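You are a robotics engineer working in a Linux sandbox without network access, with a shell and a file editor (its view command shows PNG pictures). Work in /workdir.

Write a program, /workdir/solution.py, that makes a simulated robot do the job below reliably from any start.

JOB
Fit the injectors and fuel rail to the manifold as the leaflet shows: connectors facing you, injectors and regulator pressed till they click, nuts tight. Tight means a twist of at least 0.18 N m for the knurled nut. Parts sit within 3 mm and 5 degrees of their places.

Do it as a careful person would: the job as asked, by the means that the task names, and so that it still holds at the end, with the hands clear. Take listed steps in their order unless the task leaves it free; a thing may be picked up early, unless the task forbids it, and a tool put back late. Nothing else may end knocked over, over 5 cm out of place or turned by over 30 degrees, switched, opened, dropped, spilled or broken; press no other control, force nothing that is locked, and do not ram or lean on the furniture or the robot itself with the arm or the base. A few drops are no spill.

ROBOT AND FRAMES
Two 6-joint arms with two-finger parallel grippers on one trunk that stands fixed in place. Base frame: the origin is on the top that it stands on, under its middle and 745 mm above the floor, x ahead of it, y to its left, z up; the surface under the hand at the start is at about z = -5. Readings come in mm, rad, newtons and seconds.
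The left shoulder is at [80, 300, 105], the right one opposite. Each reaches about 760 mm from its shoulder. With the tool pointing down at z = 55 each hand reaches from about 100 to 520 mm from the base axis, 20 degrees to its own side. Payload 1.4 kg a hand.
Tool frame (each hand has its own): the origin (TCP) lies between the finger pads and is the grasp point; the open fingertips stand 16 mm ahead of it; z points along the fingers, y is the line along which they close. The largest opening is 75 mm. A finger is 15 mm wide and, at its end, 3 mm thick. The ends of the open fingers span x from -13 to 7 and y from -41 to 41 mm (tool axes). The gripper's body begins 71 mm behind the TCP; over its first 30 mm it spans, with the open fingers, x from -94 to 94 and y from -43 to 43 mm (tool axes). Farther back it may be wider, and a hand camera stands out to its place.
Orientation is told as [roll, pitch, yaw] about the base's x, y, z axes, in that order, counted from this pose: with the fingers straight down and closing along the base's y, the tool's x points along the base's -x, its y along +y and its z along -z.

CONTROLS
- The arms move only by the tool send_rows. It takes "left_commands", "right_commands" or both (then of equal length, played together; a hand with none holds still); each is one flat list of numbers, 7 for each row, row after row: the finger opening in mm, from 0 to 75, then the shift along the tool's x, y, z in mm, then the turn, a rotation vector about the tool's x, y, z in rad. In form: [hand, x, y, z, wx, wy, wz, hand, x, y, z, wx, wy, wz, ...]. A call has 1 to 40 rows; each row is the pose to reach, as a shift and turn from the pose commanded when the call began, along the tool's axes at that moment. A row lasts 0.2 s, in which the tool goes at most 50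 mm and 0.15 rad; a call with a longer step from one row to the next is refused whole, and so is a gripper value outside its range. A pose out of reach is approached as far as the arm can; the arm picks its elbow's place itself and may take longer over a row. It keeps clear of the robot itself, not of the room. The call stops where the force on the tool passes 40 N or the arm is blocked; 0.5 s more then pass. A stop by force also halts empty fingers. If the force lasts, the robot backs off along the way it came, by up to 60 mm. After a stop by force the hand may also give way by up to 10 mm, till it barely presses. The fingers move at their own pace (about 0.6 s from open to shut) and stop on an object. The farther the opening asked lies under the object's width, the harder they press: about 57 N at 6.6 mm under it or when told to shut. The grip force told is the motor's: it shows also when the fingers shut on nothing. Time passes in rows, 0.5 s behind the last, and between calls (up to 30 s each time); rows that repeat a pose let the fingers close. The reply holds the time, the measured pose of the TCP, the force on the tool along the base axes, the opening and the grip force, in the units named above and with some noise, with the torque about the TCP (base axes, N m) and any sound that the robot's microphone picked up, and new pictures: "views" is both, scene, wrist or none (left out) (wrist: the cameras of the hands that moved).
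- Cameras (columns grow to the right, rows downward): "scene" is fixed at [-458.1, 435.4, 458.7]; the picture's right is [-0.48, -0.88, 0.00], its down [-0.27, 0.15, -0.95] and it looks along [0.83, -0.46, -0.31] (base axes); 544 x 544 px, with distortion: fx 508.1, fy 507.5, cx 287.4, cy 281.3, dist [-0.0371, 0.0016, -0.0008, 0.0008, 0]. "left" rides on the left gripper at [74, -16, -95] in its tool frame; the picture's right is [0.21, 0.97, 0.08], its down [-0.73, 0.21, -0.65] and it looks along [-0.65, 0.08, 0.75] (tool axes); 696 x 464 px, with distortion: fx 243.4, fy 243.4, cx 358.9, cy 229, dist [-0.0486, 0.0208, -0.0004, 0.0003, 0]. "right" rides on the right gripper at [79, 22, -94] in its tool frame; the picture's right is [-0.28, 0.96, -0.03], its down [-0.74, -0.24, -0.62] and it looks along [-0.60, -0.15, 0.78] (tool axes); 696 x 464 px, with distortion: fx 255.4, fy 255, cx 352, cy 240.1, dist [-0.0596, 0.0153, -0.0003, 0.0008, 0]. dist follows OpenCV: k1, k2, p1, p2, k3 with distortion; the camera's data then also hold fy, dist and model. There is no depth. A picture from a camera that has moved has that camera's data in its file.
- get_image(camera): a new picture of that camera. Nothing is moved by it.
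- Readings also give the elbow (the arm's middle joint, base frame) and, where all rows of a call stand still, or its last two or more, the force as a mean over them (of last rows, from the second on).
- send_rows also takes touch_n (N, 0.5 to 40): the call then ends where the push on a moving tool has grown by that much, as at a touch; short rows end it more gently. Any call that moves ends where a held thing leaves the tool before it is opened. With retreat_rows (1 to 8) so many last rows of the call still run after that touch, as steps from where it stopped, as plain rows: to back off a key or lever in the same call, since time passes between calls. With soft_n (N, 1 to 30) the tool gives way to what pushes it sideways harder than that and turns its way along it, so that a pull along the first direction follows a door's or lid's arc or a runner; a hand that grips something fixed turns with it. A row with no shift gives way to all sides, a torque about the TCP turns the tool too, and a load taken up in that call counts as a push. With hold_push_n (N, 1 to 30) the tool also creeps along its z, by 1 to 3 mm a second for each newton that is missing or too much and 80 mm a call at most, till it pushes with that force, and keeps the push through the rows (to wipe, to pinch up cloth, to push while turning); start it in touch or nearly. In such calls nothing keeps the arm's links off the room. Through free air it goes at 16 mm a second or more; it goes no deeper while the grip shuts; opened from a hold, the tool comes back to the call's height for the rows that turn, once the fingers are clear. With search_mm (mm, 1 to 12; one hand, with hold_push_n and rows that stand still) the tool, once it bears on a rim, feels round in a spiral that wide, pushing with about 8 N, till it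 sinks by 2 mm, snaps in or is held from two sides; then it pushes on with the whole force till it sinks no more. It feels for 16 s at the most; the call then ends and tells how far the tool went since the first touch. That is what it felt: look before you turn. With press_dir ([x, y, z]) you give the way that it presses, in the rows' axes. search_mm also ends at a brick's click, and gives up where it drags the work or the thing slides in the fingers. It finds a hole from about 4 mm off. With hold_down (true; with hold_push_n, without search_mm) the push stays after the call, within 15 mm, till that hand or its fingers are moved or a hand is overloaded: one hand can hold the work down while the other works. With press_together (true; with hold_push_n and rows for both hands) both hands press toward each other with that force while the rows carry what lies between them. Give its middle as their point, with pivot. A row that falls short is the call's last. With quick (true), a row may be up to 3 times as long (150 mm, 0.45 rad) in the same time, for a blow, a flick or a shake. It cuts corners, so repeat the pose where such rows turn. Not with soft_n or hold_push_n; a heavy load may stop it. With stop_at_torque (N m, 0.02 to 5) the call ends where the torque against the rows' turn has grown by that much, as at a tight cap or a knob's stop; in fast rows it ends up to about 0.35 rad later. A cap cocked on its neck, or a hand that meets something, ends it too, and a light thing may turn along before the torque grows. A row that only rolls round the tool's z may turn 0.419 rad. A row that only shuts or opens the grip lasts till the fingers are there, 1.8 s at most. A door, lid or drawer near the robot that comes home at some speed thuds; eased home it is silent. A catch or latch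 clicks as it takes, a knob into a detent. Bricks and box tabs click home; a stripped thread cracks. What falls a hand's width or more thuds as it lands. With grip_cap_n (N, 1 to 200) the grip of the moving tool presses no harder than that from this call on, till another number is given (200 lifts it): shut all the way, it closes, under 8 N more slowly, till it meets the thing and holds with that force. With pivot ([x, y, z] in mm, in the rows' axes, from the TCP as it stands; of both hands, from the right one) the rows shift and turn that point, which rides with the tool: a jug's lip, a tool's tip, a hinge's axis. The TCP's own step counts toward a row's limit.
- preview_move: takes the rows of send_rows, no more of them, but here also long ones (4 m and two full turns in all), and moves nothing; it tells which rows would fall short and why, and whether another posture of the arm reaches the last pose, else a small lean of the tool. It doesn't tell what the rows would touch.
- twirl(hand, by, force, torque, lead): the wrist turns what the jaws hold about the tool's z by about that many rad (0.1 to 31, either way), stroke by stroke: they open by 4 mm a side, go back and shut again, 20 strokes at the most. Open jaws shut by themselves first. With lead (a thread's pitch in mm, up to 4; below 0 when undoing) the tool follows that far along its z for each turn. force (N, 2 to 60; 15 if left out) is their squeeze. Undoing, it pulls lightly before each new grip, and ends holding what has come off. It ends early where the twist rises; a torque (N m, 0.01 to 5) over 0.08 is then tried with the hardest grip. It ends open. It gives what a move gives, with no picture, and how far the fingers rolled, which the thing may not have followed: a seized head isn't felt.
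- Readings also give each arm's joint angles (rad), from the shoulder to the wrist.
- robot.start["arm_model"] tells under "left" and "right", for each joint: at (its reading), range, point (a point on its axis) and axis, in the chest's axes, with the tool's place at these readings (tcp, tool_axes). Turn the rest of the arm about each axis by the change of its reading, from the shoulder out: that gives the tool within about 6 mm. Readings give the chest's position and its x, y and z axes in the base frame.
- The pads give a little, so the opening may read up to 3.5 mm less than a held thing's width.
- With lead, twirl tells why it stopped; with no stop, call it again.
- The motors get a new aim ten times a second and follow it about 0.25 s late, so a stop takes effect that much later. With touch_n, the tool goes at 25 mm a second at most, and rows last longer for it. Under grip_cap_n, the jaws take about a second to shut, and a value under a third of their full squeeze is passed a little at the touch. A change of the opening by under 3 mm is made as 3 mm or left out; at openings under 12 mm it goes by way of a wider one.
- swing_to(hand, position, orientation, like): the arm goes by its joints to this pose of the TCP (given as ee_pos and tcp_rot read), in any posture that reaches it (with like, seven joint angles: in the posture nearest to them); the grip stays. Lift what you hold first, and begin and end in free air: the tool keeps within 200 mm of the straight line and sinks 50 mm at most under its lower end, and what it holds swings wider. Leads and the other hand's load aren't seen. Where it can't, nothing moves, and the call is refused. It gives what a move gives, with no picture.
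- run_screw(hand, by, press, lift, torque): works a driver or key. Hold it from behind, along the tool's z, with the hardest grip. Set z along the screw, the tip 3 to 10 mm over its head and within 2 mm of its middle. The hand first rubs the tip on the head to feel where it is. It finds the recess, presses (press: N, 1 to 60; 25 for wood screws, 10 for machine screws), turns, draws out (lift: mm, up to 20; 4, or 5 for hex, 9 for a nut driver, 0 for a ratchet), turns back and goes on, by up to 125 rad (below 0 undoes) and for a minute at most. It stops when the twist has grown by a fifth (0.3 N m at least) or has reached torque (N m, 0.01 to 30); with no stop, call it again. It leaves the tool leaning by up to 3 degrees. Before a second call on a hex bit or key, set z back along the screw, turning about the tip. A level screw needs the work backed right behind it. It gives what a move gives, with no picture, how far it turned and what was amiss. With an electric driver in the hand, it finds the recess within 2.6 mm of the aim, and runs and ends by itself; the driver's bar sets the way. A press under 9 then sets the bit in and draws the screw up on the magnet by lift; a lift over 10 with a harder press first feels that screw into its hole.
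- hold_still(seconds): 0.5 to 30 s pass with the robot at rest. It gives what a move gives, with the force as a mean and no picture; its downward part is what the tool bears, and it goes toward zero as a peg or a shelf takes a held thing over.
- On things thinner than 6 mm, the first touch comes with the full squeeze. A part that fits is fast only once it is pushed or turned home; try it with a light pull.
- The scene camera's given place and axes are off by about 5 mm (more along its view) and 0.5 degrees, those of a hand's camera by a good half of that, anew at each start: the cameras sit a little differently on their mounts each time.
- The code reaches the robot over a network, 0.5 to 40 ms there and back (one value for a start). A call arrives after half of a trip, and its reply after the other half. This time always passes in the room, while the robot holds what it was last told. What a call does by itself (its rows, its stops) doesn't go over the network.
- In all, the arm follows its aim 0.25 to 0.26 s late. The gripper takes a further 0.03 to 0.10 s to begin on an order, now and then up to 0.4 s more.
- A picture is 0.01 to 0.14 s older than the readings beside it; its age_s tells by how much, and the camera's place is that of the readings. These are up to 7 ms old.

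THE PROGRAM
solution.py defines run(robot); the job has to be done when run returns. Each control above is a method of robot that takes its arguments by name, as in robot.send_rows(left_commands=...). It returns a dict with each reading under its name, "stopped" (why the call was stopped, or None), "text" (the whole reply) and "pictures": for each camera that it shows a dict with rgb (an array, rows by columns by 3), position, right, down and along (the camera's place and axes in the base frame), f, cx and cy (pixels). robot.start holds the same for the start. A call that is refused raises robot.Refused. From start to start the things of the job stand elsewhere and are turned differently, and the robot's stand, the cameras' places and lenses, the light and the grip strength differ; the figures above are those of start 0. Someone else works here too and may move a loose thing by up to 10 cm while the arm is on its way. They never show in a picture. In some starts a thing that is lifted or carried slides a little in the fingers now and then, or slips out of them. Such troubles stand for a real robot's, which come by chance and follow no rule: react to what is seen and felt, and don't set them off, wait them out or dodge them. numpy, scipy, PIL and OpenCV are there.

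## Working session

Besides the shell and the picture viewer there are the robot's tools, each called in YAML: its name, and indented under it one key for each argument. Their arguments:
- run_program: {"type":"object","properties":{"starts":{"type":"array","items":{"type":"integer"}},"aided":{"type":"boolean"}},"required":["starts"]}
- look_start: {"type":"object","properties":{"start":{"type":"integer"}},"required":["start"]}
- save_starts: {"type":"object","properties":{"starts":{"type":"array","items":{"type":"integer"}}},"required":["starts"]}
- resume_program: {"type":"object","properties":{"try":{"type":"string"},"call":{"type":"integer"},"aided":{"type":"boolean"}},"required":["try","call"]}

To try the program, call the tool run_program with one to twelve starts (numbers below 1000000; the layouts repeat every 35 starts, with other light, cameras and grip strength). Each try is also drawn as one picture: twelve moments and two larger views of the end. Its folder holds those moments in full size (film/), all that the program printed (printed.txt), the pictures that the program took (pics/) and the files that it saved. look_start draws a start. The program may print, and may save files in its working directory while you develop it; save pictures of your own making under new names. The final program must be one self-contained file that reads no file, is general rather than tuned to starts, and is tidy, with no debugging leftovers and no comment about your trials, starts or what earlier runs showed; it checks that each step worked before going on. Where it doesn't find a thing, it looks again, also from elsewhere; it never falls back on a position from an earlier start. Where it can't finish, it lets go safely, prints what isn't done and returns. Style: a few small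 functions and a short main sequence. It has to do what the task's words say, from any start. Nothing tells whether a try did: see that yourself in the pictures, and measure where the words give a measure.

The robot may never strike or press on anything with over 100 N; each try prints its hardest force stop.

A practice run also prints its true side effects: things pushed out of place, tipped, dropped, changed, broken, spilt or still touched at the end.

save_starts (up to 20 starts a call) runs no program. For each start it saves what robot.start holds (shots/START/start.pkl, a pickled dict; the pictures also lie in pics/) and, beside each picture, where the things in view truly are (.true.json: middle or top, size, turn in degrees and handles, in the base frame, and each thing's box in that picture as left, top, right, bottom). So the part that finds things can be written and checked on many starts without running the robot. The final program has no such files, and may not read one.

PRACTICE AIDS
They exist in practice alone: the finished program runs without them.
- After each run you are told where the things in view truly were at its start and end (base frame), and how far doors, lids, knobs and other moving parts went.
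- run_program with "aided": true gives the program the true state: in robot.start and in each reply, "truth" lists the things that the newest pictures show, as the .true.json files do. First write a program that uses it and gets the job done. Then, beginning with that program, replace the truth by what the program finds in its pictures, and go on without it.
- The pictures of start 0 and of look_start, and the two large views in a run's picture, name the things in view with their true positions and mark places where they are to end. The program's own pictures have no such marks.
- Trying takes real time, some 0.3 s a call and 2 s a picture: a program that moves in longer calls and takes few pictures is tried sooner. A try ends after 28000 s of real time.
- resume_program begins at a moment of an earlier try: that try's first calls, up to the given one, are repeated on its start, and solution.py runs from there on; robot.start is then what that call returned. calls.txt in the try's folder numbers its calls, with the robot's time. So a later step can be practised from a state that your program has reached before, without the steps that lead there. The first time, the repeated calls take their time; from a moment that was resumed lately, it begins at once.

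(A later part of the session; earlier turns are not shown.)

```bash
cd /workdir && cat src/a_geom.py src/b_kin.py src/c_arm.py
```

```text
"""Fits seals, spacers, injectors, fuel rail, nuts and regulator to the manifold.

Lengths are in mm, angles in rad, and poses are 4 x 4 matrices in the base frame.
"""
import contextlib
import functools
import itertools

import cv2
import numpy as np
from scipy.optimize import least_squares
from scipy.sparse.csgraph import dijkstra
from scipy.spatial import ConvexHull
from scipy.spatial.transform import Rotation

# ---------------------------------------------------------------- geometry

X, Y, Z = np.eye(3)
DOWN = np.diag([-1.0, 1.0, -1.0])


def norm(v):
    return np.linalg.norm(v, axis=-1)


def unit(v):
    return np.asarray(v, float) / np.maximum(norm(v), 1e-9)[..., None]


def spin(vector):
    """Rotation matrices from rotation vectors."""
    vector = np.asarray(vector, float)
    return Rotation.from_rotvec(vector.reshape(-1, 3)).as_matrix().reshape(vector.shape + (3,))


def about(axis, angle):
    return spin(np.asarray(angle, float)[..., None] * axis)


def rotvec(matrix):
    return Rotation.from_matrix(matrix.reshape(-1, 3, 3)).as_rotvec().reshape(matrix.shape[:-1])


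def pose(place=(0, 0, 0), axes=np.eye(3)):
    place = np.asarray(place, float)
    result = np.zeros(np.broadcast_shapes(place.shape[:-1], axes.shape[:-2]) + (4, 4))
    result[..., :3, :3], result[..., :3, 3], result[..., 3, 3] = axes, place, 1
    return result


def inverse(t):
    axes = np.swapaxes(t[..., :3, :3], -1, -2)
    return pose(-(axes @ t[..., :3, 3:])[..., 0], axes)


def apply(t, points):
    """Points (n x 3) carried by one pose or by each of many."""
    return np.asarray(points, float) @ np.swapaxes(t[..., :3, :3], -1, -2) + t[..., None, :3, 3]


def nudge(t, twist):
    """A pose shifted by twist[:3] and turned about its own origin by twist[3:], both in base axes."""
    twist = np.asarray(twist, float)
    return pose(t[..., :3, 3] + twist[..., :3], spin(twist[..., 3:]) @ t[..., :3, :3])


def shifted(t, shift):
    return pose(t[..., :3, 3] + shift, t[..., :3, :3])


def twist_between(a, b):
    return np.concatenate([b[..., :3, 3] - a[..., :3, 3],
                           rotvec(b[..., :3, :3] @ np.swapaxes(a[..., :3, :3], -1, -2))], -1)


def spacing(poses):
    """How far successive poses lie apart, with a turn counted as the robot's rows count it."""
    steps = twist_between(poses[:-1], poses[1:])
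    return np.maximum(norm(steps[:, :3]), 330 * norm(steps[:, 3:]))


# ---------------------------------------------------------------- kinematics

JOINTS = [0, 1, 3, 4, 5, 6]
SHOULDER, UPPER_ARM, FOREARM, FOREARM_BEND, WRIST = 20.0, 264.0, 252.24, -0.2402, 74.0
WRIST_TO_TCP = np.array([44.0, 0.0, 166.27])


class Chain:
    """One arm: a turret, three parallel joints, a side tilt and a roll."""

    def __init__(self, start, name):
        model = start["arm_model"][name]
        self.side, self.limits = np.sign(model["axis"][0][2]), np.array(model["range"])[JOINTS]
        self.base = np.round(np.add(model["point"][0][:2] + [0], start["chest position"]))

    def links(self, q):
        """The tool's pose, and a point on each joint's axis with that axis."""
        q1, q2, q3, q4, q5, q6 = np.moveaxis(np.asarray(q, float), -1, 0)
        turret = about(Z, self.side * q1)
        pitched = turret @ about(Y, q2 + q3 + q4 - np.pi)
        axes = pitched @ about(X, self.side * (np.pi / 2 - q5)) @ about(Z, -self.side * q6) @ DOWN
        shoulder = self.base + SHOULDER * turret[..., 0]
        elbow = shoulder + UPPER_ARM * (turret @ about(Y, q2))[..., 2]
        wrist = elbow + FOREARM * (turret @ about(Y, q2 + q3 + FOREARM_BEND))[..., 2]
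        centre = wrist - WRIST * pitched[..., 2]
        points = np.stack([self.base + 0 * elbow, shoulder, elbow, wrist, centre, centre], -2)
        turns = np.stack([self.side * turret[..., 2], *[turret[..., 1]] * 3,
                          -self.side * pitched[..., 0], self.side * axes[..., 2]], -2)
        return pose(centre + axes @ WRIST_TO_TCP, axes), points, turns

    def forward(self, q):
        return self.links(q)[0]

    def backward(self, t):
        """Joint angles for tool poses; NaN where they are too far."""
        centre = t[..., :3, 3] - t[..., :3, :3] @ WRIST_TO_TCP - self.base
        heading = np.arctan2(centre[..., 1], centre[..., 0])
        m = about(Z, -heading) @ t[..., :3, :3] @ DOWN
        pitch, tilt = np.arctan2(m[..., 0, 2], m[..., 2, 2]), -np.arcsin(np.clip(m[..., 1, 2], -1, 1))
        out = norm(centre[..., :2]) - SHOULDER + WRIST * np.sin(pitch)
        up = centre[..., 2] + WRIST * np.cos(pitch)
        cosine = (out ** 2 + up ** 2 - UPPER_ARM ** 2 - FOREARM ** 2) / (2 * UPPER_ARM * FOREARM)
        elbow = np.arccos(np.where(abs(cosine) < 1, cosine, np.nan))
        q2 = np.arctan2(out, up) - np.arctan2(FOREARM * np.sin(elbow), UPPER_ARM + FOREARM * np.cos(elbow))
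        q3 = elbow - FOREARM_BEND
        return np.stack([self.side * heading, q2, q3, pitch + np.pi - q2 - q3, np.pi / 2 - self.side * tilt,
                         -self.side * np.arctan2(m[..., 1, 0], m[..., 1, 1])], -1)

    def jacobian(self, q, point):
        """How a point that rides on the tool moves (rows 0 to 2) and turns (3 to 5) with each joint."""
        _, points, turns = self.links(q)
        return np.swapaxes(np.concatenate([np.cross(turns, point[..., None, :] - points), turns], -1), -1, -2)

    def weight(self, q):
        """Roughly the torques (N m) that the arm's own weight puts on the joints."""
        tool, points, turns = self.links(q)
        centres = np.stack([points[..., 1:3, :].mean(-2), points[..., 2:4, :].mean(-2), points[..., 4, :],
                            points[..., 4, :] + 60 * tool[..., :3, 2]], -2)
        borne = np.array([12, 10, 5, 8]) * (np.arange(6)[:, None] <= [1, 2, 3, 5])
        moments = borne @ centres - borne.sum(1)[:, None] * points
        return (np.cross(moments, -Z) * turns).sum(-1) / 1000


# ---------------------------------------------------------------- arms and cameras

STIFFNESS = np.array([80.0, 80, 80, 10, 10, 10])
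FRICTION_LAG, LAG_PER_LOAD = np.array([4, 6, 6, 5, 5, 4.5]) / 1000, 0.00065
SLACK = np.array([0, 0, 0, 1.2, 1.5, 0]) / 1000
# Joint offsets, play, flex, and twists of the camera's mount and the arm's foot: usual values and how much they vary.
USUAL_ERRORS = np.r_[[0] * 6, np.array([-3, -0.8, -0.5, -0.6, -0.5, -1.3, 0, 1, 0.5, 4, 10, 0]) / 1000, [0] * 12]
ERROR_SPREAD = np.r_[[0.04] * 6, [0.001] * 6, np.array([0, 0.5, 1, 2, 4, 0]) / 1000, [3] * 3, [0.005] * 3,
                     [3] * 3, 0.003, 0.003, 0]


class Mishap(Exception):
    """A step went wrong, and may be tried again."""


def read_tool(reply, name):
    return pose(reply[name + "_ee_pos"], Rotation.from_euler("xyz", reply[name + "_tcp_rot"]).as_matrix() @ DOWN)


def read_camera(shot):
    u, _, v = np.linalg.svd(np.array([shot["right"], shot["down"], shot["along"]], float).T)
    return pose(shot["position"], u @ v)


class Picture:
    """A hand camera's picture, with the state of the arm that took it."""

    def __init__(self, arm, shot):
        self.arm, self.rgb, self.opening = arm, shot["rgb"], arm.width
        self.lens = np.array([[shot["f"], 0, shot["cx"]], [0, shot.get("fy", shot["f"]), shot["cy"]], [0, 0, 1]])
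        self.distortion = np.array(shot.get("dist", np.zeros(5)), float)
        self.motors = arm.backward(read_camera(shot) @ inverse(arm.told_mount))
        self.lag = arm.aim - self.motors
        self.locate()

    def locate(self):
        self.joints = self.arm.true_joints(self.motors, self.lag)
        self.tool = self.arm.tool_at(self.joints)
        self.pose = self.tool @ self.arm.mount

    @property
    def eye(self):
        return self.pose[:3, 3]

    def project(self, points):
        local = (points - self.eye) @ self.pose[:3, :3]
        x, y = np.moveaxis(np.clip(local[..., :2] / np.maximum(local[..., 2:], 1), -4, 4), -1, 0)
        k1, k2, p1, p2, k3 = self.distortion
        r = np.minimum(x * x + y * y, 3.8)
        gain = 1 + r * (k1 + r * (k2 + r * k3))
        bent = [x * gain + 2 * p1 * x * y + p2 * (r + 2 * x * x), y * gain + p1 * (r + 2 * y * y) + 2 * p2 * x * y]
        return np.stack(bent, -1) * self.lens.diagonal()[:2] + self.lens[:2, 2]

    def sights(self, pixels):
        """Directions of pixels in the camera's axes."""
        flat = cv2.undistortPointsIter(np.asarray(pixels, float).reshape(-1, 1, 2), self.lens, self.distortion,
                                       None, None, (cv2.TERM_CRITERIA_COUNT, 12, 0))[:, 0]
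        return np.c_[flat, np.ones(len(flat))]

    def rays(self, pixels):
        return unit(self.sights(pixels) @ self.pose[:3, :3].T)

    def lab(self):
        return cv2.GaussianBlur(cv2.cvtColor(self.rgb.astype(np.float32) / 255, cv2.COLOR_RGB2Lab), (0, 0), 0.5)

    def sample(self, pixels):
        flat = pixels.reshape(len(pixels), -1, 2).astype(np.float32)
        return cv2.remap(self.lab, flat, None, cv2.INTER_CUBIC, borderMode=cv2.BORDER_REPLICATE).reshape(*pixels.shape[:-1], 3)

    def unhidden(self):
        """1 where the picture shows something other than its own hand."""
        mask = np.zeros(self.rgb.shape[:2], np.uint8)
        mask[5:-5, 5:-5] = 1
        for corners in fingers(round(self.opening)).solids + PALM.solids[:1]:
            cv2.fillConvexPoly(mask, cv2.convexHull(self.project(apply(self.tool, corners)).astype(np.int32)), 0)
        return cv2.erode(mask, np.ones((5, 5))).astype(np.float32)

    def read(self, layer, points):
        """A layer's values where the points show, and zero where they lie outside the picture."""
        pixels = np.where(((points - self.eye) @ self.pose[:3, 2] > 15)[..., None], self.project(points), -9)
        flat = pixels.reshape(len(pixels), -1, 2).astype(np.float32)
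        return cv2.remap(layer, flat, None, cv2.INTER_LINEAR).reshape(points.shape[:-1] + layer.shape[2:])

    def shows(self, points):
        """Which points lie in the picture and not behind the hand's own fingers."""
        pixels = self.project(points)
        height, width = self.rgb.shape[:2]
        inside = (pixels > 4).all(-1) & (pixels < [width - 5, height - 5]).all(-1) & ((points - self.eye) @ self.pose[:3, 2] > 15)
        local = apply(inverse(self.tool), np.vstack([self.eye, points[inside]]))
        inside[inside] = ~fingers(round(self.opening)).hides(local[0], local[1:], slack=-1.5)
        return inside


class Arm(Chain):
    """An arm that is driven in true joint angles, which differ from its motors' by self.errors."""

    def __init__(self, robot, name):
        super().__init__(robot.start, name)
        self.robot, self.name = robot, name
        self.opening, self.part, self.grip = 75.0, None, None
        self.told_mount = inverse(read_tool(robot.start, name)) @ read_camera(robot.start["pictures"][name])
        self.hear(robot.start)
        self.aim, self.aim_known, self.bias = self.motors, False, np.zeros(6)
        self.assume(USUAL_ERRORS)

    def assume(self, errors):
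        self.errors, self.mount = errors, nudge(self.told_mount, errors[18:24])
        self.foot, self.trim = nudge(pose(self.base), errors[24:]) @ pose(-self.base), np.eye(4)

    def hear(self, reply):
        """Takes the motors' angles from the coarse joint readings and the finer reading of the tool's place."""
        q = np.array(reply[self.name + "_joint angles"])[JOINTS]
        tool, weights = self.forward(q), np.repeat([0.0055, 1], 3)
        slopes = self.jacobian(q, tool[:3, 3]) * weights[:, None]
        misses = twist_between(tool, read_tool(reply, self.name)) * weights
        self.reply, self.motors = reply, q + np.linalg.solve(slopes.T @ slopes + np.eye(6), slopes.T @ misses)

    @property
    def joints(self):
        return self.true_joints(self.motors, self.aim - self.motors)

    @property
    def tool(self):
        return self.tool_at(self.joints)

    @property
    def width(self):
        return self.reply[self.name + "_gripper_width"]

    def true_joints(self, motors, lag):
        offset, play, flex = self.errors[:18].reshape(3, 6)
        weight = self.weight(motors)
        return motors + offset + play * np.tanh(lag / 0.002) + flex * weight + SLACK * np.tanh(weight / 0.05)

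    def motors_for(self, q):
        near = q - self.errors[:6]
        return near + q - self.true_joints(near, 0)

    def tool_at(self, q):
        return self.trim @ self.foot @ self.forward(q)

    def joints_for(self, tool):
        return self.backward(inverse(self.trim @ self.foot) @ tool)

    def margin(self, q):
        """Distance to the nearest joint limit; negative where q is out of reach."""
        q = q - self.errors[:6]
        return np.nan_to_num(np.minimum(q - self.limits[:, 0], self.limits[:, 1] - q).min(-1), nan=-1)

    def look(self):
        return Picture(self, self.robot.get_image(camera=self.name)["pictures"][self.name])

    def play(self, aims, opening=None, **options):
        """Sends motor angles, one set a row, with more rows between those that lie too far apart."""
        self.opening = self.opening if opening is None else float(np.clip(opening, 0, 75))
        if np.isnan(aims).any():
            raise Mishap("a pose is out of reach")
        aims = np.vstack([self.aim, np.clip(aims, self.limits[:, 0] + 0.004, self.limits[:, 1] - 0.004)])
        counts = 1 + (spacing(self.forward(aims)) / 44).astype(int)
        aims = np.vstack([np.linspace(a, b, count + 1)[1:] for a, b, count in zip(aims, aims[1:], counts)])
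        for first in range(0, len(aims), 40):
            chunk = aims[first:first + 40]
            steps = inverse(self.forward(self.aim)) @ self.forward(chunk)
            rows = np.c_[np.full(len(chunk), self.opening), steps[:, :3, 3], rotvec(steps[:, :3, :3])]
            self.hear(self.robot.send_rows(**{self.name + "_commands": rows.ravel().tolist()}, **options))
            self.aim = chunk[-1]
            if self.reply["stopped"] or "short" in self.reply["text"]:
                self.aim, self.aim_known = self.motors, False
                raise Mishap(f"the {self.name} arm stopped: {self.reply['stopped'] or 'a row fell short'}")

    def glide(self, aims, speed=35.0, rest=0, **options):
        """Moves through motor angles at so many mm a row, easing in and out."""
        corners = np.vstack([self.aim, aims])
        dense = np.vstack([np.linspace(a, b, 12, endpoint=False) for a, b in itertools.pairwise(corners)] + [corners[-1]])
        way = np.r_[0, np.cumsum(spacing(self.forward(dense)) + 1e-6)]
        count = int(way[-1] / speed + 1.9)
        pace = np.minimum(1, np.minimum(np.arange(count) + 0.6, count - np.arange(count) - 0.5) / 1.3)
        marks = np.cumsum(pace) / pace.sum() * way[-1]
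        rows = np.stack([np.interp(np.r_[marks, [way[-1]] * rest], way, column) for column in dense.T], 1)
        self.play(rows, **options)

    def lean(self, force, point):
        """How far the aim has to lie beyond the motors for a point on the tool to push with a force."""
        return force @ self.jacobian(self.joints, point)[:3] / STIFFNESS / 1000

    def trace(self, *tools, speed=12.0, lean=0.0, **options):
        """Moves straight through tool poses at so many mm a row, leading each joint by its friction."""
        rows = [self.tool]
        for tool in tools:
            count = int(spacing(np.array([rows[-1], tool]))[0] / speed) + 1
            rows += list(nudge(rows[-1], np.linspace(0, twist_between(rows[-1], tool), count + 1)[1:]))
        wanted = self.motors_for(self.joints_for(np.array(rows)))
        lag = FRICTION_LAG + LAG_PER_LOAD * abs(self.weight(wanted[1:])) - self.errors[6:12]
        lead = lag * np.tanh((np.diff(wanted, axis=0) * (len(rows) - 1) / 0.0012) ** 3)
        self.play(wanted[1:] + lead + self.bias + np.linspace(0, lean + np.zeros(6), len(rows))[1:], **options)

    def settle(self, tool, tolerance=1.0, point=(0, 0, 12), tries=4, speed=12.0):
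        """In free air, brings a point of the tool to within the tolerance of where a pose puts it."""
        for _ in range(tries):
            self.trace(tool, speed=speed)
            miss = apply(self.tool, [point])[0] - apply(tool, [point])[0]
            if norm(miss) < tolerance:
                break
            self.bias = np.clip(self.bias + 0.5 * (self.joints_for(tool) - self.joints), -0.03, 0.03)
        log('    settle', self.name, _ + 1, miss, self.bias * 1000)  # DBG
        return norm(miss)

    def set_jaws(self, opening, force=200):
        """The jaws shake the joints loose, so the aim is first brought back to where the arm is."""
        self.play([self.motors + self.bias])
        self.play([self.aim], opening, grip_cap_n=force)

    def recall_aim(self):
        """In free air, tells the robot an aim outright, so that later rows start from a known one."""
        t = self.forward(self.aim)
        turn = Rotation.from_matrix(t[:3, :3] @ DOWN).as_euler("xyz")
        with contextlib.suppress(self.robot.Refused):
            self.hear(self.robot.swing_to(hand=self.name, position=t[:3, 3].tolist(), orientation=turn.tolist()))
            self.aim_known = True
```

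```bash
cd /workdir && cat src/d_cal.py
```

```text
# ---------------------------------------------------------------- self-calibration

# Motor angles from which a hand camera sees its half of the bench; both arms use them, mirrored.
SURVEY = np.array([
    [0.47, 0.35, 1.47, 1.37, 0.80, 1.17], [0.51, 0.39, 1.25, 1.04, 0.85, 1.77], [-0.25, 0.26, 1.25, 1.44, 0.95, 1.83],
    [-0.39, 0.37, 1.46, 1.34, 0.78, 1.40], [0.35, -0.50, 2.17, 0.92, 0.99, 1.89], [-0.70, -0.80, 2.31, 1.16, 0.90, 1.89],
    [-0.65, -0.28, 1.99, 1.17, 0.81, 1.45], [-0.55, -0.18, 1.70, 1.40, 1.37, 0.28], [-0.16, -0.65, 2.20, 1.40, 2.40, -0.56],
    [0.14, -0.16, 1.99, 1.35, 2.25, -1.85], [0.18, 0.20, 1.61, 1.43, 2.28, -1.39], [-0.03, 0.33, 1.34, 1.27, 1.98, -1.81],
    [0.66, -0.42, 2.12, 1.36, 2.36, -1.53], [0.92, 0.16, 1.73, 1.43, 2.40, -1.53], [0.60, 0.10, 1.40, 1.45, 1.57, 0.00],
    [0.10, 0.10, 1.40, 1.45, 1.57, 0.00]])
PARK = np.array([-0.3, -0.6, 1.9, 1.3, 1.57, 0.0])


def survey(arms):
    """Lifts both hands clear, and has each take pictures of its half of the bench."""
    for arm in arms:
        arm.glide([arm.aim - [0, 0.25, 0, 0, 0, 0]], opening=0)
        arm.recall_aim()
        arm.glide([PARK])
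    pictures = []
    for arm in arms:
        for aim in SURVEY:
            arm.glide([aim], speed=40, rest=1)
            pictures.append(arm.look())
        arm.glide([PARK])
    return pictures


def features(picture):
    grey = cv2.createCLAHE(2, (6, 4)).apply(cv2.cvtColor(picture.rgb, cv2.COLOR_RGB2GRAY))
    points, looks = cv2.SIFT_create(2000, contrastThreshold=0.015).detectAndCompute(grey, None)
    return picture.sights(np.array([p.pt for p in points]) - 0.25), np.sqrt(looks / looks.sum(1, keepdims=True))


def matches(pictures):
    """Pairs of picture numbers, and the directions in which both see one point."""
    found, pairs = [features(p) for p in pictures], []
    for i, j in itertools.combinations(range(len(pictures)), 2):
        if pictures[i].pose[:3, 2] @ pictures[j].pose[:3, 2] < 0.3:
            continue
        alike = found[i][1] @ found[j][1].T
        mate, best = alike.argmax(1), alike.max(1)
        good = alike.argmax(0)[mate] == np.arange(len(mate))
        alike[np.arange(len(mate)), mate] = 0
        good &= (1 - best < 0.6 * (1 - alike.max(1))) & (norm(found[i][0] - found[j][0][mate]) > 0.02)
        a, b = found[i][0][good], found[j][0][mate[good]]
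        if len(a) >= 15:
            mask = cv2.findEssentialMat(a[:, :2], b[:, :2], np.eye(3), cv2.USAC_ACCURATE, 0.999, 0.004)[1]
            kept = np.flatnonzero(mask) if mask is not None and mask.sum() >= 12 else []
            pairs += [np.r_[i, j, a[k], b[k]] for k in kept[::len(kept) // 60 + 1]]
    pairs = np.array(pairs)
    return pairs[:, 0].astype(int), pairs[:, 1].astype(int), pairs[:, 2:5], pairs[:, 5:]


def calibrate(arms, pictures):
    """Sets the arms' errors so that rays to matched points meet, with the bench at z = 0. Returns those points."""
    i, j, a, b = matches(pictures)
    motors, lags = np.array([p.motors for p in pictures]), np.array([p.lag for p in pictures])

    def rays(x):
        poses = np.zeros((len(pictures), 4, 4))
        for arm, part in zip(arms, x.reshape(2, -1)):
            arm.assume(USUAL_ERRORS + ERROR_SPREAD * part)
            own = [p.arm is arm for p in pictures]
            poses[own] = arm.tool_at(arm.true_joints(motors[own], lags[own])) @ arm.mount
        return (poses[i, :3, 3], poses[j, :3, 3] - poses[i, :3, 3],
                np.einsum("nab,nb->na", poses[i, :3, :3], a), np.einsum("nab,nb->na", poses[j, :3, :3], b))

    def misses(x):
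        _, baseline, u, v = rays(x)
        across = np.cross(baseline, u)
        return 250 * (across * v).sum(1) / np.hypot(norm(across), norm(np.cross(baseline, v)))

    def residuals(x, scale):
        miss = misses(x) / scale
        return np.r_[np.sign(miss) * scale * np.sqrt(np.log1p(miss ** 2)) / 2, x]

    x = np.zeros(2 * len(USUAL_ERRORS))
    for scale in (10, 2, 0.6):
        x = least_squares(residuals, x, args=(scale,), method="lm", ftol=1e-5).x
    if np.median(abs(misses(x))) > 1:
        raise Mishap("the cameras could not be calibrated")
    eye, baseline, u, v = rays(x)
    normal = np.cross(u, v)
    points = eye + u * ((np.cross(baseline, v) * normal).sum(1) / norm(normal) ** 2)[:, None]
    points = points[(abs(misses(x)) < 1) & (norm(np.cross(unit(u), unit(v))) > 0.2)]
    level = inverse(bench_plane(points))
    for arm in arms:
        arm.foot = level @ arm.foot
    for picture in pictures:
        picture.locate()
    return apply(level, points)


def bench_plane(points):
    """A pose on the plane in which most of the low points lie."""
    points = points[(abs(points - [300, 0, 0]) < [300, 550, 30]).all(1)]
    terms = np.c_[points[:, :2], np.ones(len(points))]
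    plane = np.array([0, 0, np.percentile(points[:, 2], 30)])
    for scale in np.geomspace(5, 1.5, 20):
        trust = 1 / (1 + ((points[:, 2] - terms @ plane) / scale) ** 2)
        plane = np.linalg.lstsq(terms * trust[:, None], points[:, 2] * trust, rcond=None)[0]
    return pose([0, 0, plane[2]], spin([plane[1], -plane[0], 0]))
```

```bash
cd /workdir && cat src/e_shape.py src/f_models.py src/g_fit.py
```

```text
# ---------------------------------------------------------------- shapes

class Shape:
    """Convex solids, with the creases and round sides that show as edges in a picture."""

    def __init__(self, solids=(), creases=(), sides=(), faces=None):
        self.solids = list(solids)                      # the corners of each
        self.faces = faces or [np.unique(ConvexHull(corners).equations.round(5), axis=0) for corners in self.solids]
        self.creases = np.reshape(creases, (-1, 6))     # point, direction
        self.sides = np.reshape(sides, (-1, 9))         # point on the axis, axis, radius, slope, left or right

    def __add__(self, other):
        return Shape(self.solids + other.solids, np.vstack([self.creases, other.creases]),
                     np.vstack([self.sides, other.sides]), self.faces + other.faces)

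    def moved(self, t=np.eye(4), scale=1.0):
        def carried(rows):
            return np.c_[apply(t, rows[:, :3] * scale), rows[:, 3:6] @ t[:3, :3].T]
        return Shape([apply(t, corners * scale) for corners in self.solids], carried(self.creases),
                     np.c_[carried(self.sides), self.sides[:, 6:] * [scale, 1, 1]],
                     [face * [1, 1, 1, scale] @ inverse(t) for face in self.faces])

    def distance(self, points):
        """How far points lie outside the shape (negative inside)."""
        return np.min([(points @ face[:, :3].T + face[:, 3]).max(-1) for face in self.faces], axis=0)

    def bounds(self):
        return np.array([[corners.min(0), corners.max(0)] for corners in self.solids]).reshape(-1, 2, 3)

    def gap(self, points, most):
        """The distance, as far as it is under the given one."""
        flat = points.reshape(-1, 3)
        gaps = np.full(len(flat), float(most))
        if len(flat):
            for k in np.flatnonzero(((self.bounds[:, 0] - most < flat.max(0)) & (self.bounds[:, 1] + most > flat.min(0))).all(1)):
                near = np.arange(len(flat))
                for axis, (low, high) in enumerate(self.bounds[k].T):
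                    near = near[abs(flat[near, axis] - (low + high) / 2) < (high - low) / 2 + most]
                gaps[near] = np.minimum(gaps[near], (flat[near] @ self.faces[k][:, :3].T + self.faces[k][:, 3]).max(-1))
        return gaps.reshape(points.shape[:-1])

    def hides(self, eye, points, slack=0.5):
        """Which points are hidden from the eye by more than a graze."""
        hidden = np.zeros(len(points), bool)
        for face in self.faces:
            start, rate = face[:, :3] @ eye + face[:, 3] + slack, (points - eye) @ face[:, :3].T
            crossing = -start / np.where(abs(rate) < 1e-9, 1e-9, rate)
            hidden |= np.where(rate < 0, crossing, 0).max(1) < np.where(rate >= 0, crossing, 1).min(1, initial=1)
        return hidden

    def edges(self, eye):
        """Points and directions of all edges, hidden or not, as seen from the eye."""
        centre, axis, (radius, slope, hand) = self.sides[:, :3], self.sides[:, 3:6], self.sides[:, 6:].T
        along = ((eye - centre) * axis).sum(1)
        across = eye - centre - along[:, None] * axis
        cosine = np.clip((radius + slope * along) / np.maximum(norm(across), 1e-6), -1, 1)[:, None]
        out = cosine * unit(across) + hand[:, None] * np.sqrt(1 - cosine ** 2) * np.cross(axis, unit(across))
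        points = np.where(abs(cosine) < 1, centre + radius[:, None] * out, centre)
        return np.vstack([self.creases[:, :3], points]), np.vstack([self.creases[:, 3:], axis + slope[:, None] * out])

    @functools.lru_cache(maxsize=None)
    def skin(self, spacing):
        """Points on the surface, about so far apart."""
        points = []
        for corners in self.solids:
            for a, b, c in corners[ConvexHull(corners).simplices]:
                n = int(2 * norm(np.array([a - b, b - c, c - a])).max() / spacing) + 2
                u, v = np.triu_indices(n + 1)
                points.append(a + np.outer(u / n, b - a) + np.outer(1 - v / n, c - a))
        points = np.vstack(self.solids + points)
        points = points[self.distance(points) > -0.5]
        return points[np.unique(np.round(points / spacing), axis=0, return_index=True)[1]]


def circle(count):
    angle = (np.arange(count) + 0.5) * 2 * np.pi / count
    return np.c_[np.cos(angle), np.sin(angle), np.zeros(count)]


def ring(radius, z, at=(0, 0)):
    """A circular crease."""
    out = circle(4 * int(3 + radius / 2))
    return Shape(creases=np.c_[out * radius + [*at, z], np.cross(Z, out)])


def line(a, b, spacing=4.0):
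    """A straight crease."""
    count = max(2, round(norm(np.subtract(b, a)) / spacing))
    return Shape(creases=np.c_[np.linspace(a, b, 2 * count + 1)[1::2], np.tile(unit(np.subtract(b, a)), (count, 1))])


def rod(radius, z0, z1, at=(0, 0), top=None, rims=(True, True)):
    """An upright cylinder, or a cone if the top has another radius."""
    top = radius if top is None else top
    count = max(2, int(min(abs(z1 - z0) / 2, 8 + abs(z1 - z0) / 8)))
    sides = [[*at, z0 + (z1 - z0) * f, *Z, radius + (top - radius) * f, (top - radius) / (z1 - z0), hand]
             for f in (np.arange(count) + 0.5) / count for hand in (-1, 1)]
    shape = Shape([np.vstack([circle(20) * radius + [*at, z0], circle(20) * top + [*at, z1]])], sides=sides)
    return sum((ring(r, z, at) for r, z, shows in zip((radius, top), (z0, z1), rims) if shows), shape)


def box(low, high, spacing=4.0):
    corners = np.array(list(itertools.product(*zip(low, high))), float)
    return sum((line(a, b, spacing) for a, b in itertools.combinations(corners, 2) if (a != b).sum() == 1), Shape([corners]))


def hull(*corners):
    return Shape([np.array(corners, float)])


def beam(x0, x1, y0, y1, z0, z1, radius):
    """A bar along y with rounded corners."""
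    rods = [rod(radius, -y1, -y0, (x, z), rims=(0, 0)).moved(pose(axes=about(X, np.pi / 2)))
            for x in (x0 + radius, x1 - radius) for z in (z0 + radius, z1 - radius)]
    return Shape([np.vstack([r.solids[0] for r in rods])], sides=np.vstack([r.sides for r in rods]))


# The gripper in its tool frame: the finger on the +y side when shut, and the body.
FINGER = (hull([7, 0, 16], [-5, 0, 16], [7, 3, 16], [-5, 3, 16], [7, 0, -66], [7, 27, -66], [-60, 0, -46],
               [-60, 13, -46], [-60, 0, -66], [-60, 19, -66])
          + hull([-60, 0, -46], [-60, 13, -46], [-96, 0, -61], [-96, 14, -61], [-96, 0, -73], [-96, 14, -73],
                 [7, 0, -73], [7, 27, -73], [7, 0, -66], [7, 27, -66]))
PALM = (box([-94, -43, -92], [0, 43, -66]) + rod(30, -195, -92, (-44, 0)) + box([-96, -16, -118], [-70, 16, -92]))

TRUNK = sum([box([8, y - 114, 0], [100, y + 114, 24]) + rod(48, 0, 110, (60, y)) for y in (-300, 300)], rod(58, 0, 70) + rod(28, 0, 900))


@functools.lru_cache(maxsize=None)
def fingers(opening):
    finger = FINGER.moved(pose([0, opening / 2, 0]))
    return finger + finger.moved(np.diag([1.0, -1, 1, 1]))


# The parts at their usual size. Each stands on its origin as it will in the end, with x away from the robot.
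PORTS, STUDS = [(0, 114), (0, 38), (0, -38), (0, -114)], [(26, 76), (26, -76)]
BLOCK_HEIGHT, STUD_TOP, SOCKET = 41.5, 96.8, (0, -152)
ALONG_X = pose(axes=about(Y, np.pi / 2))
MANIFOLD = sum(
    [rod(15.4, 0, 4, at) + ring(10.4, 4, at) + rod(16, 42, 80, (16, at[1]), rims=(0, 0)).moved(ALONG_X) for at in PORTS]
    + [rod(9.9, 0, 4, at) + rod(3.8, 4, 75.3, at, rims=(0, 0)) + rod(3.9, 75.3, STUD_TOP, at) for at in STUDS]
    + [rod(6.2, -33, -29, (x, y), rims=(0, 1)) for x in (-39.3, 106.5) for y in (-159, 159)]
    + [box([-51, -170, -BLOCK_HEIGHT], [116, 170, -33], 8), beam(74, 110, -143, 143, -33, 2, 11)],
    box([-24, -150, -33], [42, 150, 0]))
SEAL = rod(10, 0, 9.6) + ring(5.2, 9.6)
SPACER = rod(9.4, 0, 65.5) + ring(5.2, 65.5)
NUT = rod(12.8, 3.6, 14.6) + ring(4.5, 14.6) + Shape(rod(8, 0, 3.6).solids)
INJECTOR = (rod(4.8, 0, 18.5) + rod(9.5, 18.5, 37) + rod(10, 37, 63.4) + rod(10, 63.4, 68.8, top=6, rims=(0, 0))
            + rod(6, 68.8, 84, rims=(0, 0)) + ring(6, 78.5) + ring(6, 80.8) + rod(6, 84, 87.7, top=4.4, rims=(0, 1))
            + box([-23.4, -6, 43.5], [-8, 6, 58], 2.5))
REGULATOR = (rod(5, 0, 11.7, rims=(1, 0)) + rod(5, 11.7, 15.6, top=18) + rod(18, 15.6, 25, rims=(0, 1)) + rod(20, 25, 29)
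             + rod(15.7, 29, 45) + rod(15.7, 45, 48, top=7, rims=(0, 0)) + rod(2.5, 48, 58.4))
RAIL = sum(
    [rod(10.5, 0, 13.8, at) for at in PORTS]
    + [box([9, y - 14.2, 6], [40, y + 14.2, 10.5], 3) + ring(4.6, 10.5, (x, y)) for x, y in STUDS]
    + [rod(12, 32.3, 46.5, SOCKET) + ring(6.4, 46.5, SOCKET), line([-6, 139, 31.3], [6, 139, 31.3]),
       rod(3.5, 140, 162).moved(pose([0, 0, 23.4], about(X, -np.pi / 2)))],
    beam(-8.8, 8.8, -168.5, 140, 14.5, 32.3, 1.8))
STAND_SIZES = {"injector stand": (170, 40, 28), "regulator stand": (60, 60, 20)}


# ---------------------------------------------------------------- fitting shapes to pictures

def leeway(t, shift, turn, about_point=None, axes=np.eye(3)):
    """Twists (columns) by which a pose may be off: shifts along the given axes and turns about them."""
    lever = t[:3, 3] - (t[:3, 3] if about_point is None else about_point)
    turns = axes * turn
    twists = np.block([[axes * shift, np.cross(turns.T, lever).T], [np.zeros((3, 3)), turns], [np.zeros((1, 6))]])
    return twists[:, twists.any(0)]


def outline(shape, t, picture, screens=()):
    """The edges that a picture should show of a shape: points, pixels, normals and weights."""
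    eye = apply(inverse(t), [picture.eye])[0]
    points, ways = shape.edges(eye)
    world = apply(t, points)
    shown = np.flatnonzero(picture.shows(world))
    shown = shown[~shape.hides(eye, points[shown])]
    for screen in screens:
        shown = shown[~screen.hides(picture.eye, world[shown])]
    pixels = picture.project(world[shown])
    along = picture.project(world[shown] + 0.2 * ways[shown] @ t[:3, :3].T) - pixels
    return world[shown], pixels, unit(along[:, ::-1] * [1, -1]), np.minimum(1, 5 * norm(along))


def edge_peaks(picture, pixels, normals, steps):
    """At each step along each normal: how clear an edge lies there, and exactly where."""
    across = pixels[:, None] + np.r_[steps[0] - 1, steps[0] - 0.5, steps, steps[-1] + 0.5, steps[-1] + 1][:, None] * normals[:, None]
    a, b = (picture.sample(across + side * normals[:, None, ::-1] * [1, -1]) for side in (-0.8, 0.8))
    change = norm((a + b)[:, 2:] - (a + b)[:, :-2]) / 2
    before, peak, after = change[:, :-2], change[:, 1:-1], change[:, 2:]
    clear = np.maximum(peak - 0.6 * norm(a - b)[:, 2:-2], 0) * (peak > before) * (peak >= after)
    exact = steps + np.clip((after - before) / (4 * np.maximum(2 * peak - before - after, 1e-6)), -0.25, 0.25)
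    return clear ** 2 / (clear ** 2 + 2.5 ** 2) * (0.6 + 0.4 * clear / (clear + 10)), exact


def edge_pass(shape, t, pictures, twists, screens, guesses, reach, blurs):
    """Moves guesses (multiples of the twists) to where edges agree. Returns the best, its support and its firmness."""
    steps, rows = np.arange(-2 * int(reach), 2 * int(reach) + 1) / 2, []
    for picture in pictures:
        points, pixels, normals, weights = outline(shape, t, picture, screens)
        if len(points) > 8:
            slope = ((picture.project(points[:, None] + 0.1 * np.eye(3)) - pixels[:, None]) * normals[:, None]).sum(-1) / 0.1
            lever = points - t[:3, 3]
            rows.append((np.c_[slope, np.cross(lever, slope), (lever * slope).sum(1)] @ twists,
                         weights / np.sqrt(1 + weights.sum() / 40), *edge_peaks(picture, pixels, normals, steps)))
    if not rows:
        return guesses[0], 0.0, np.eye(twists.shape[1])
    slopes, weights, clear, exact = map(np.concatenate, zip(*rows))
    size, lines, centre = twists.shape[1], np.arange(len(slopes)), guesses[0]
    squares = (slopes[:, :, None] * slopes[:, None]).reshape(len(slopes), -1)
    for blur in blurs:
        kernel = np.exp(-((steps[:, None] - steps) / blur) ** 2 / 2)
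        found = clear @ kernel
        target = (clear * exact) @ kernel / (found + 1e-6)
        found[:, [0, -1]] = 0
        for _ in range(4):
            index = np.clip(np.rint(2 * ((guesses - centre) @ slopes.T - steps[0])), 0, len(steps) - 1).astype(int)
            near = found[lines, index]
            trust = weights * near / (near + 0.3) / (0.25 + 0.25 * blur ** 2)
            firmness = (trust @ squares).reshape(-1, size, size) + np.eye(size)
            guesses = centre + np.linalg.solve(firmness, ((trust * target[lines, index]) @ slopes - centre)[..., None])[..., 0]
        support = np.minimum(near, 1) @ weights
        order = np.argsort(0.3 * (guesses ** 2).sum(1) - support)[:len(guesses) // 2 + 1]
        guesses = guesses[order]
    return guesses[0], support[order[0]] / weights.sum(), firmness[order[0]]


def fit(shape, t, pictures, twists, screens=(), tries=80, reach=9):
    """The pose near t at which a shape's edges lie best on those in the pictures, its support (0 to 1) and its scale.

    A seventh row of the twists lets the scale change.
    """
    x = np.zeros(twists.shape[1])
    passes = [(tries, reach, np.geomspace(reach / 3, 0.9, 6)), (tries // 8, 4, (1.3, 1.0, 0.8)), (0, 3, (0.8, 0.7))]
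    for count, reach, blurs in passes[tries == 0:]:
        guesses = x + np.random.default_rng(0).normal(size=(count + 1, len(x))) * (np.arange(count + 1) > 0)[:, None] * (1 if count == tries else 0.2)
        change = twists @ x
        x, support, _ = edge_pass(shape.moved(scale=1 + change[6]) if change[6] else shape, nudge(t, change[:6]), pictures,
                                  twists, screens, guesses, reach, blurs)
    change = twists @ x
    return nudge(t, change[:6]), support, 1 + change[6]
```

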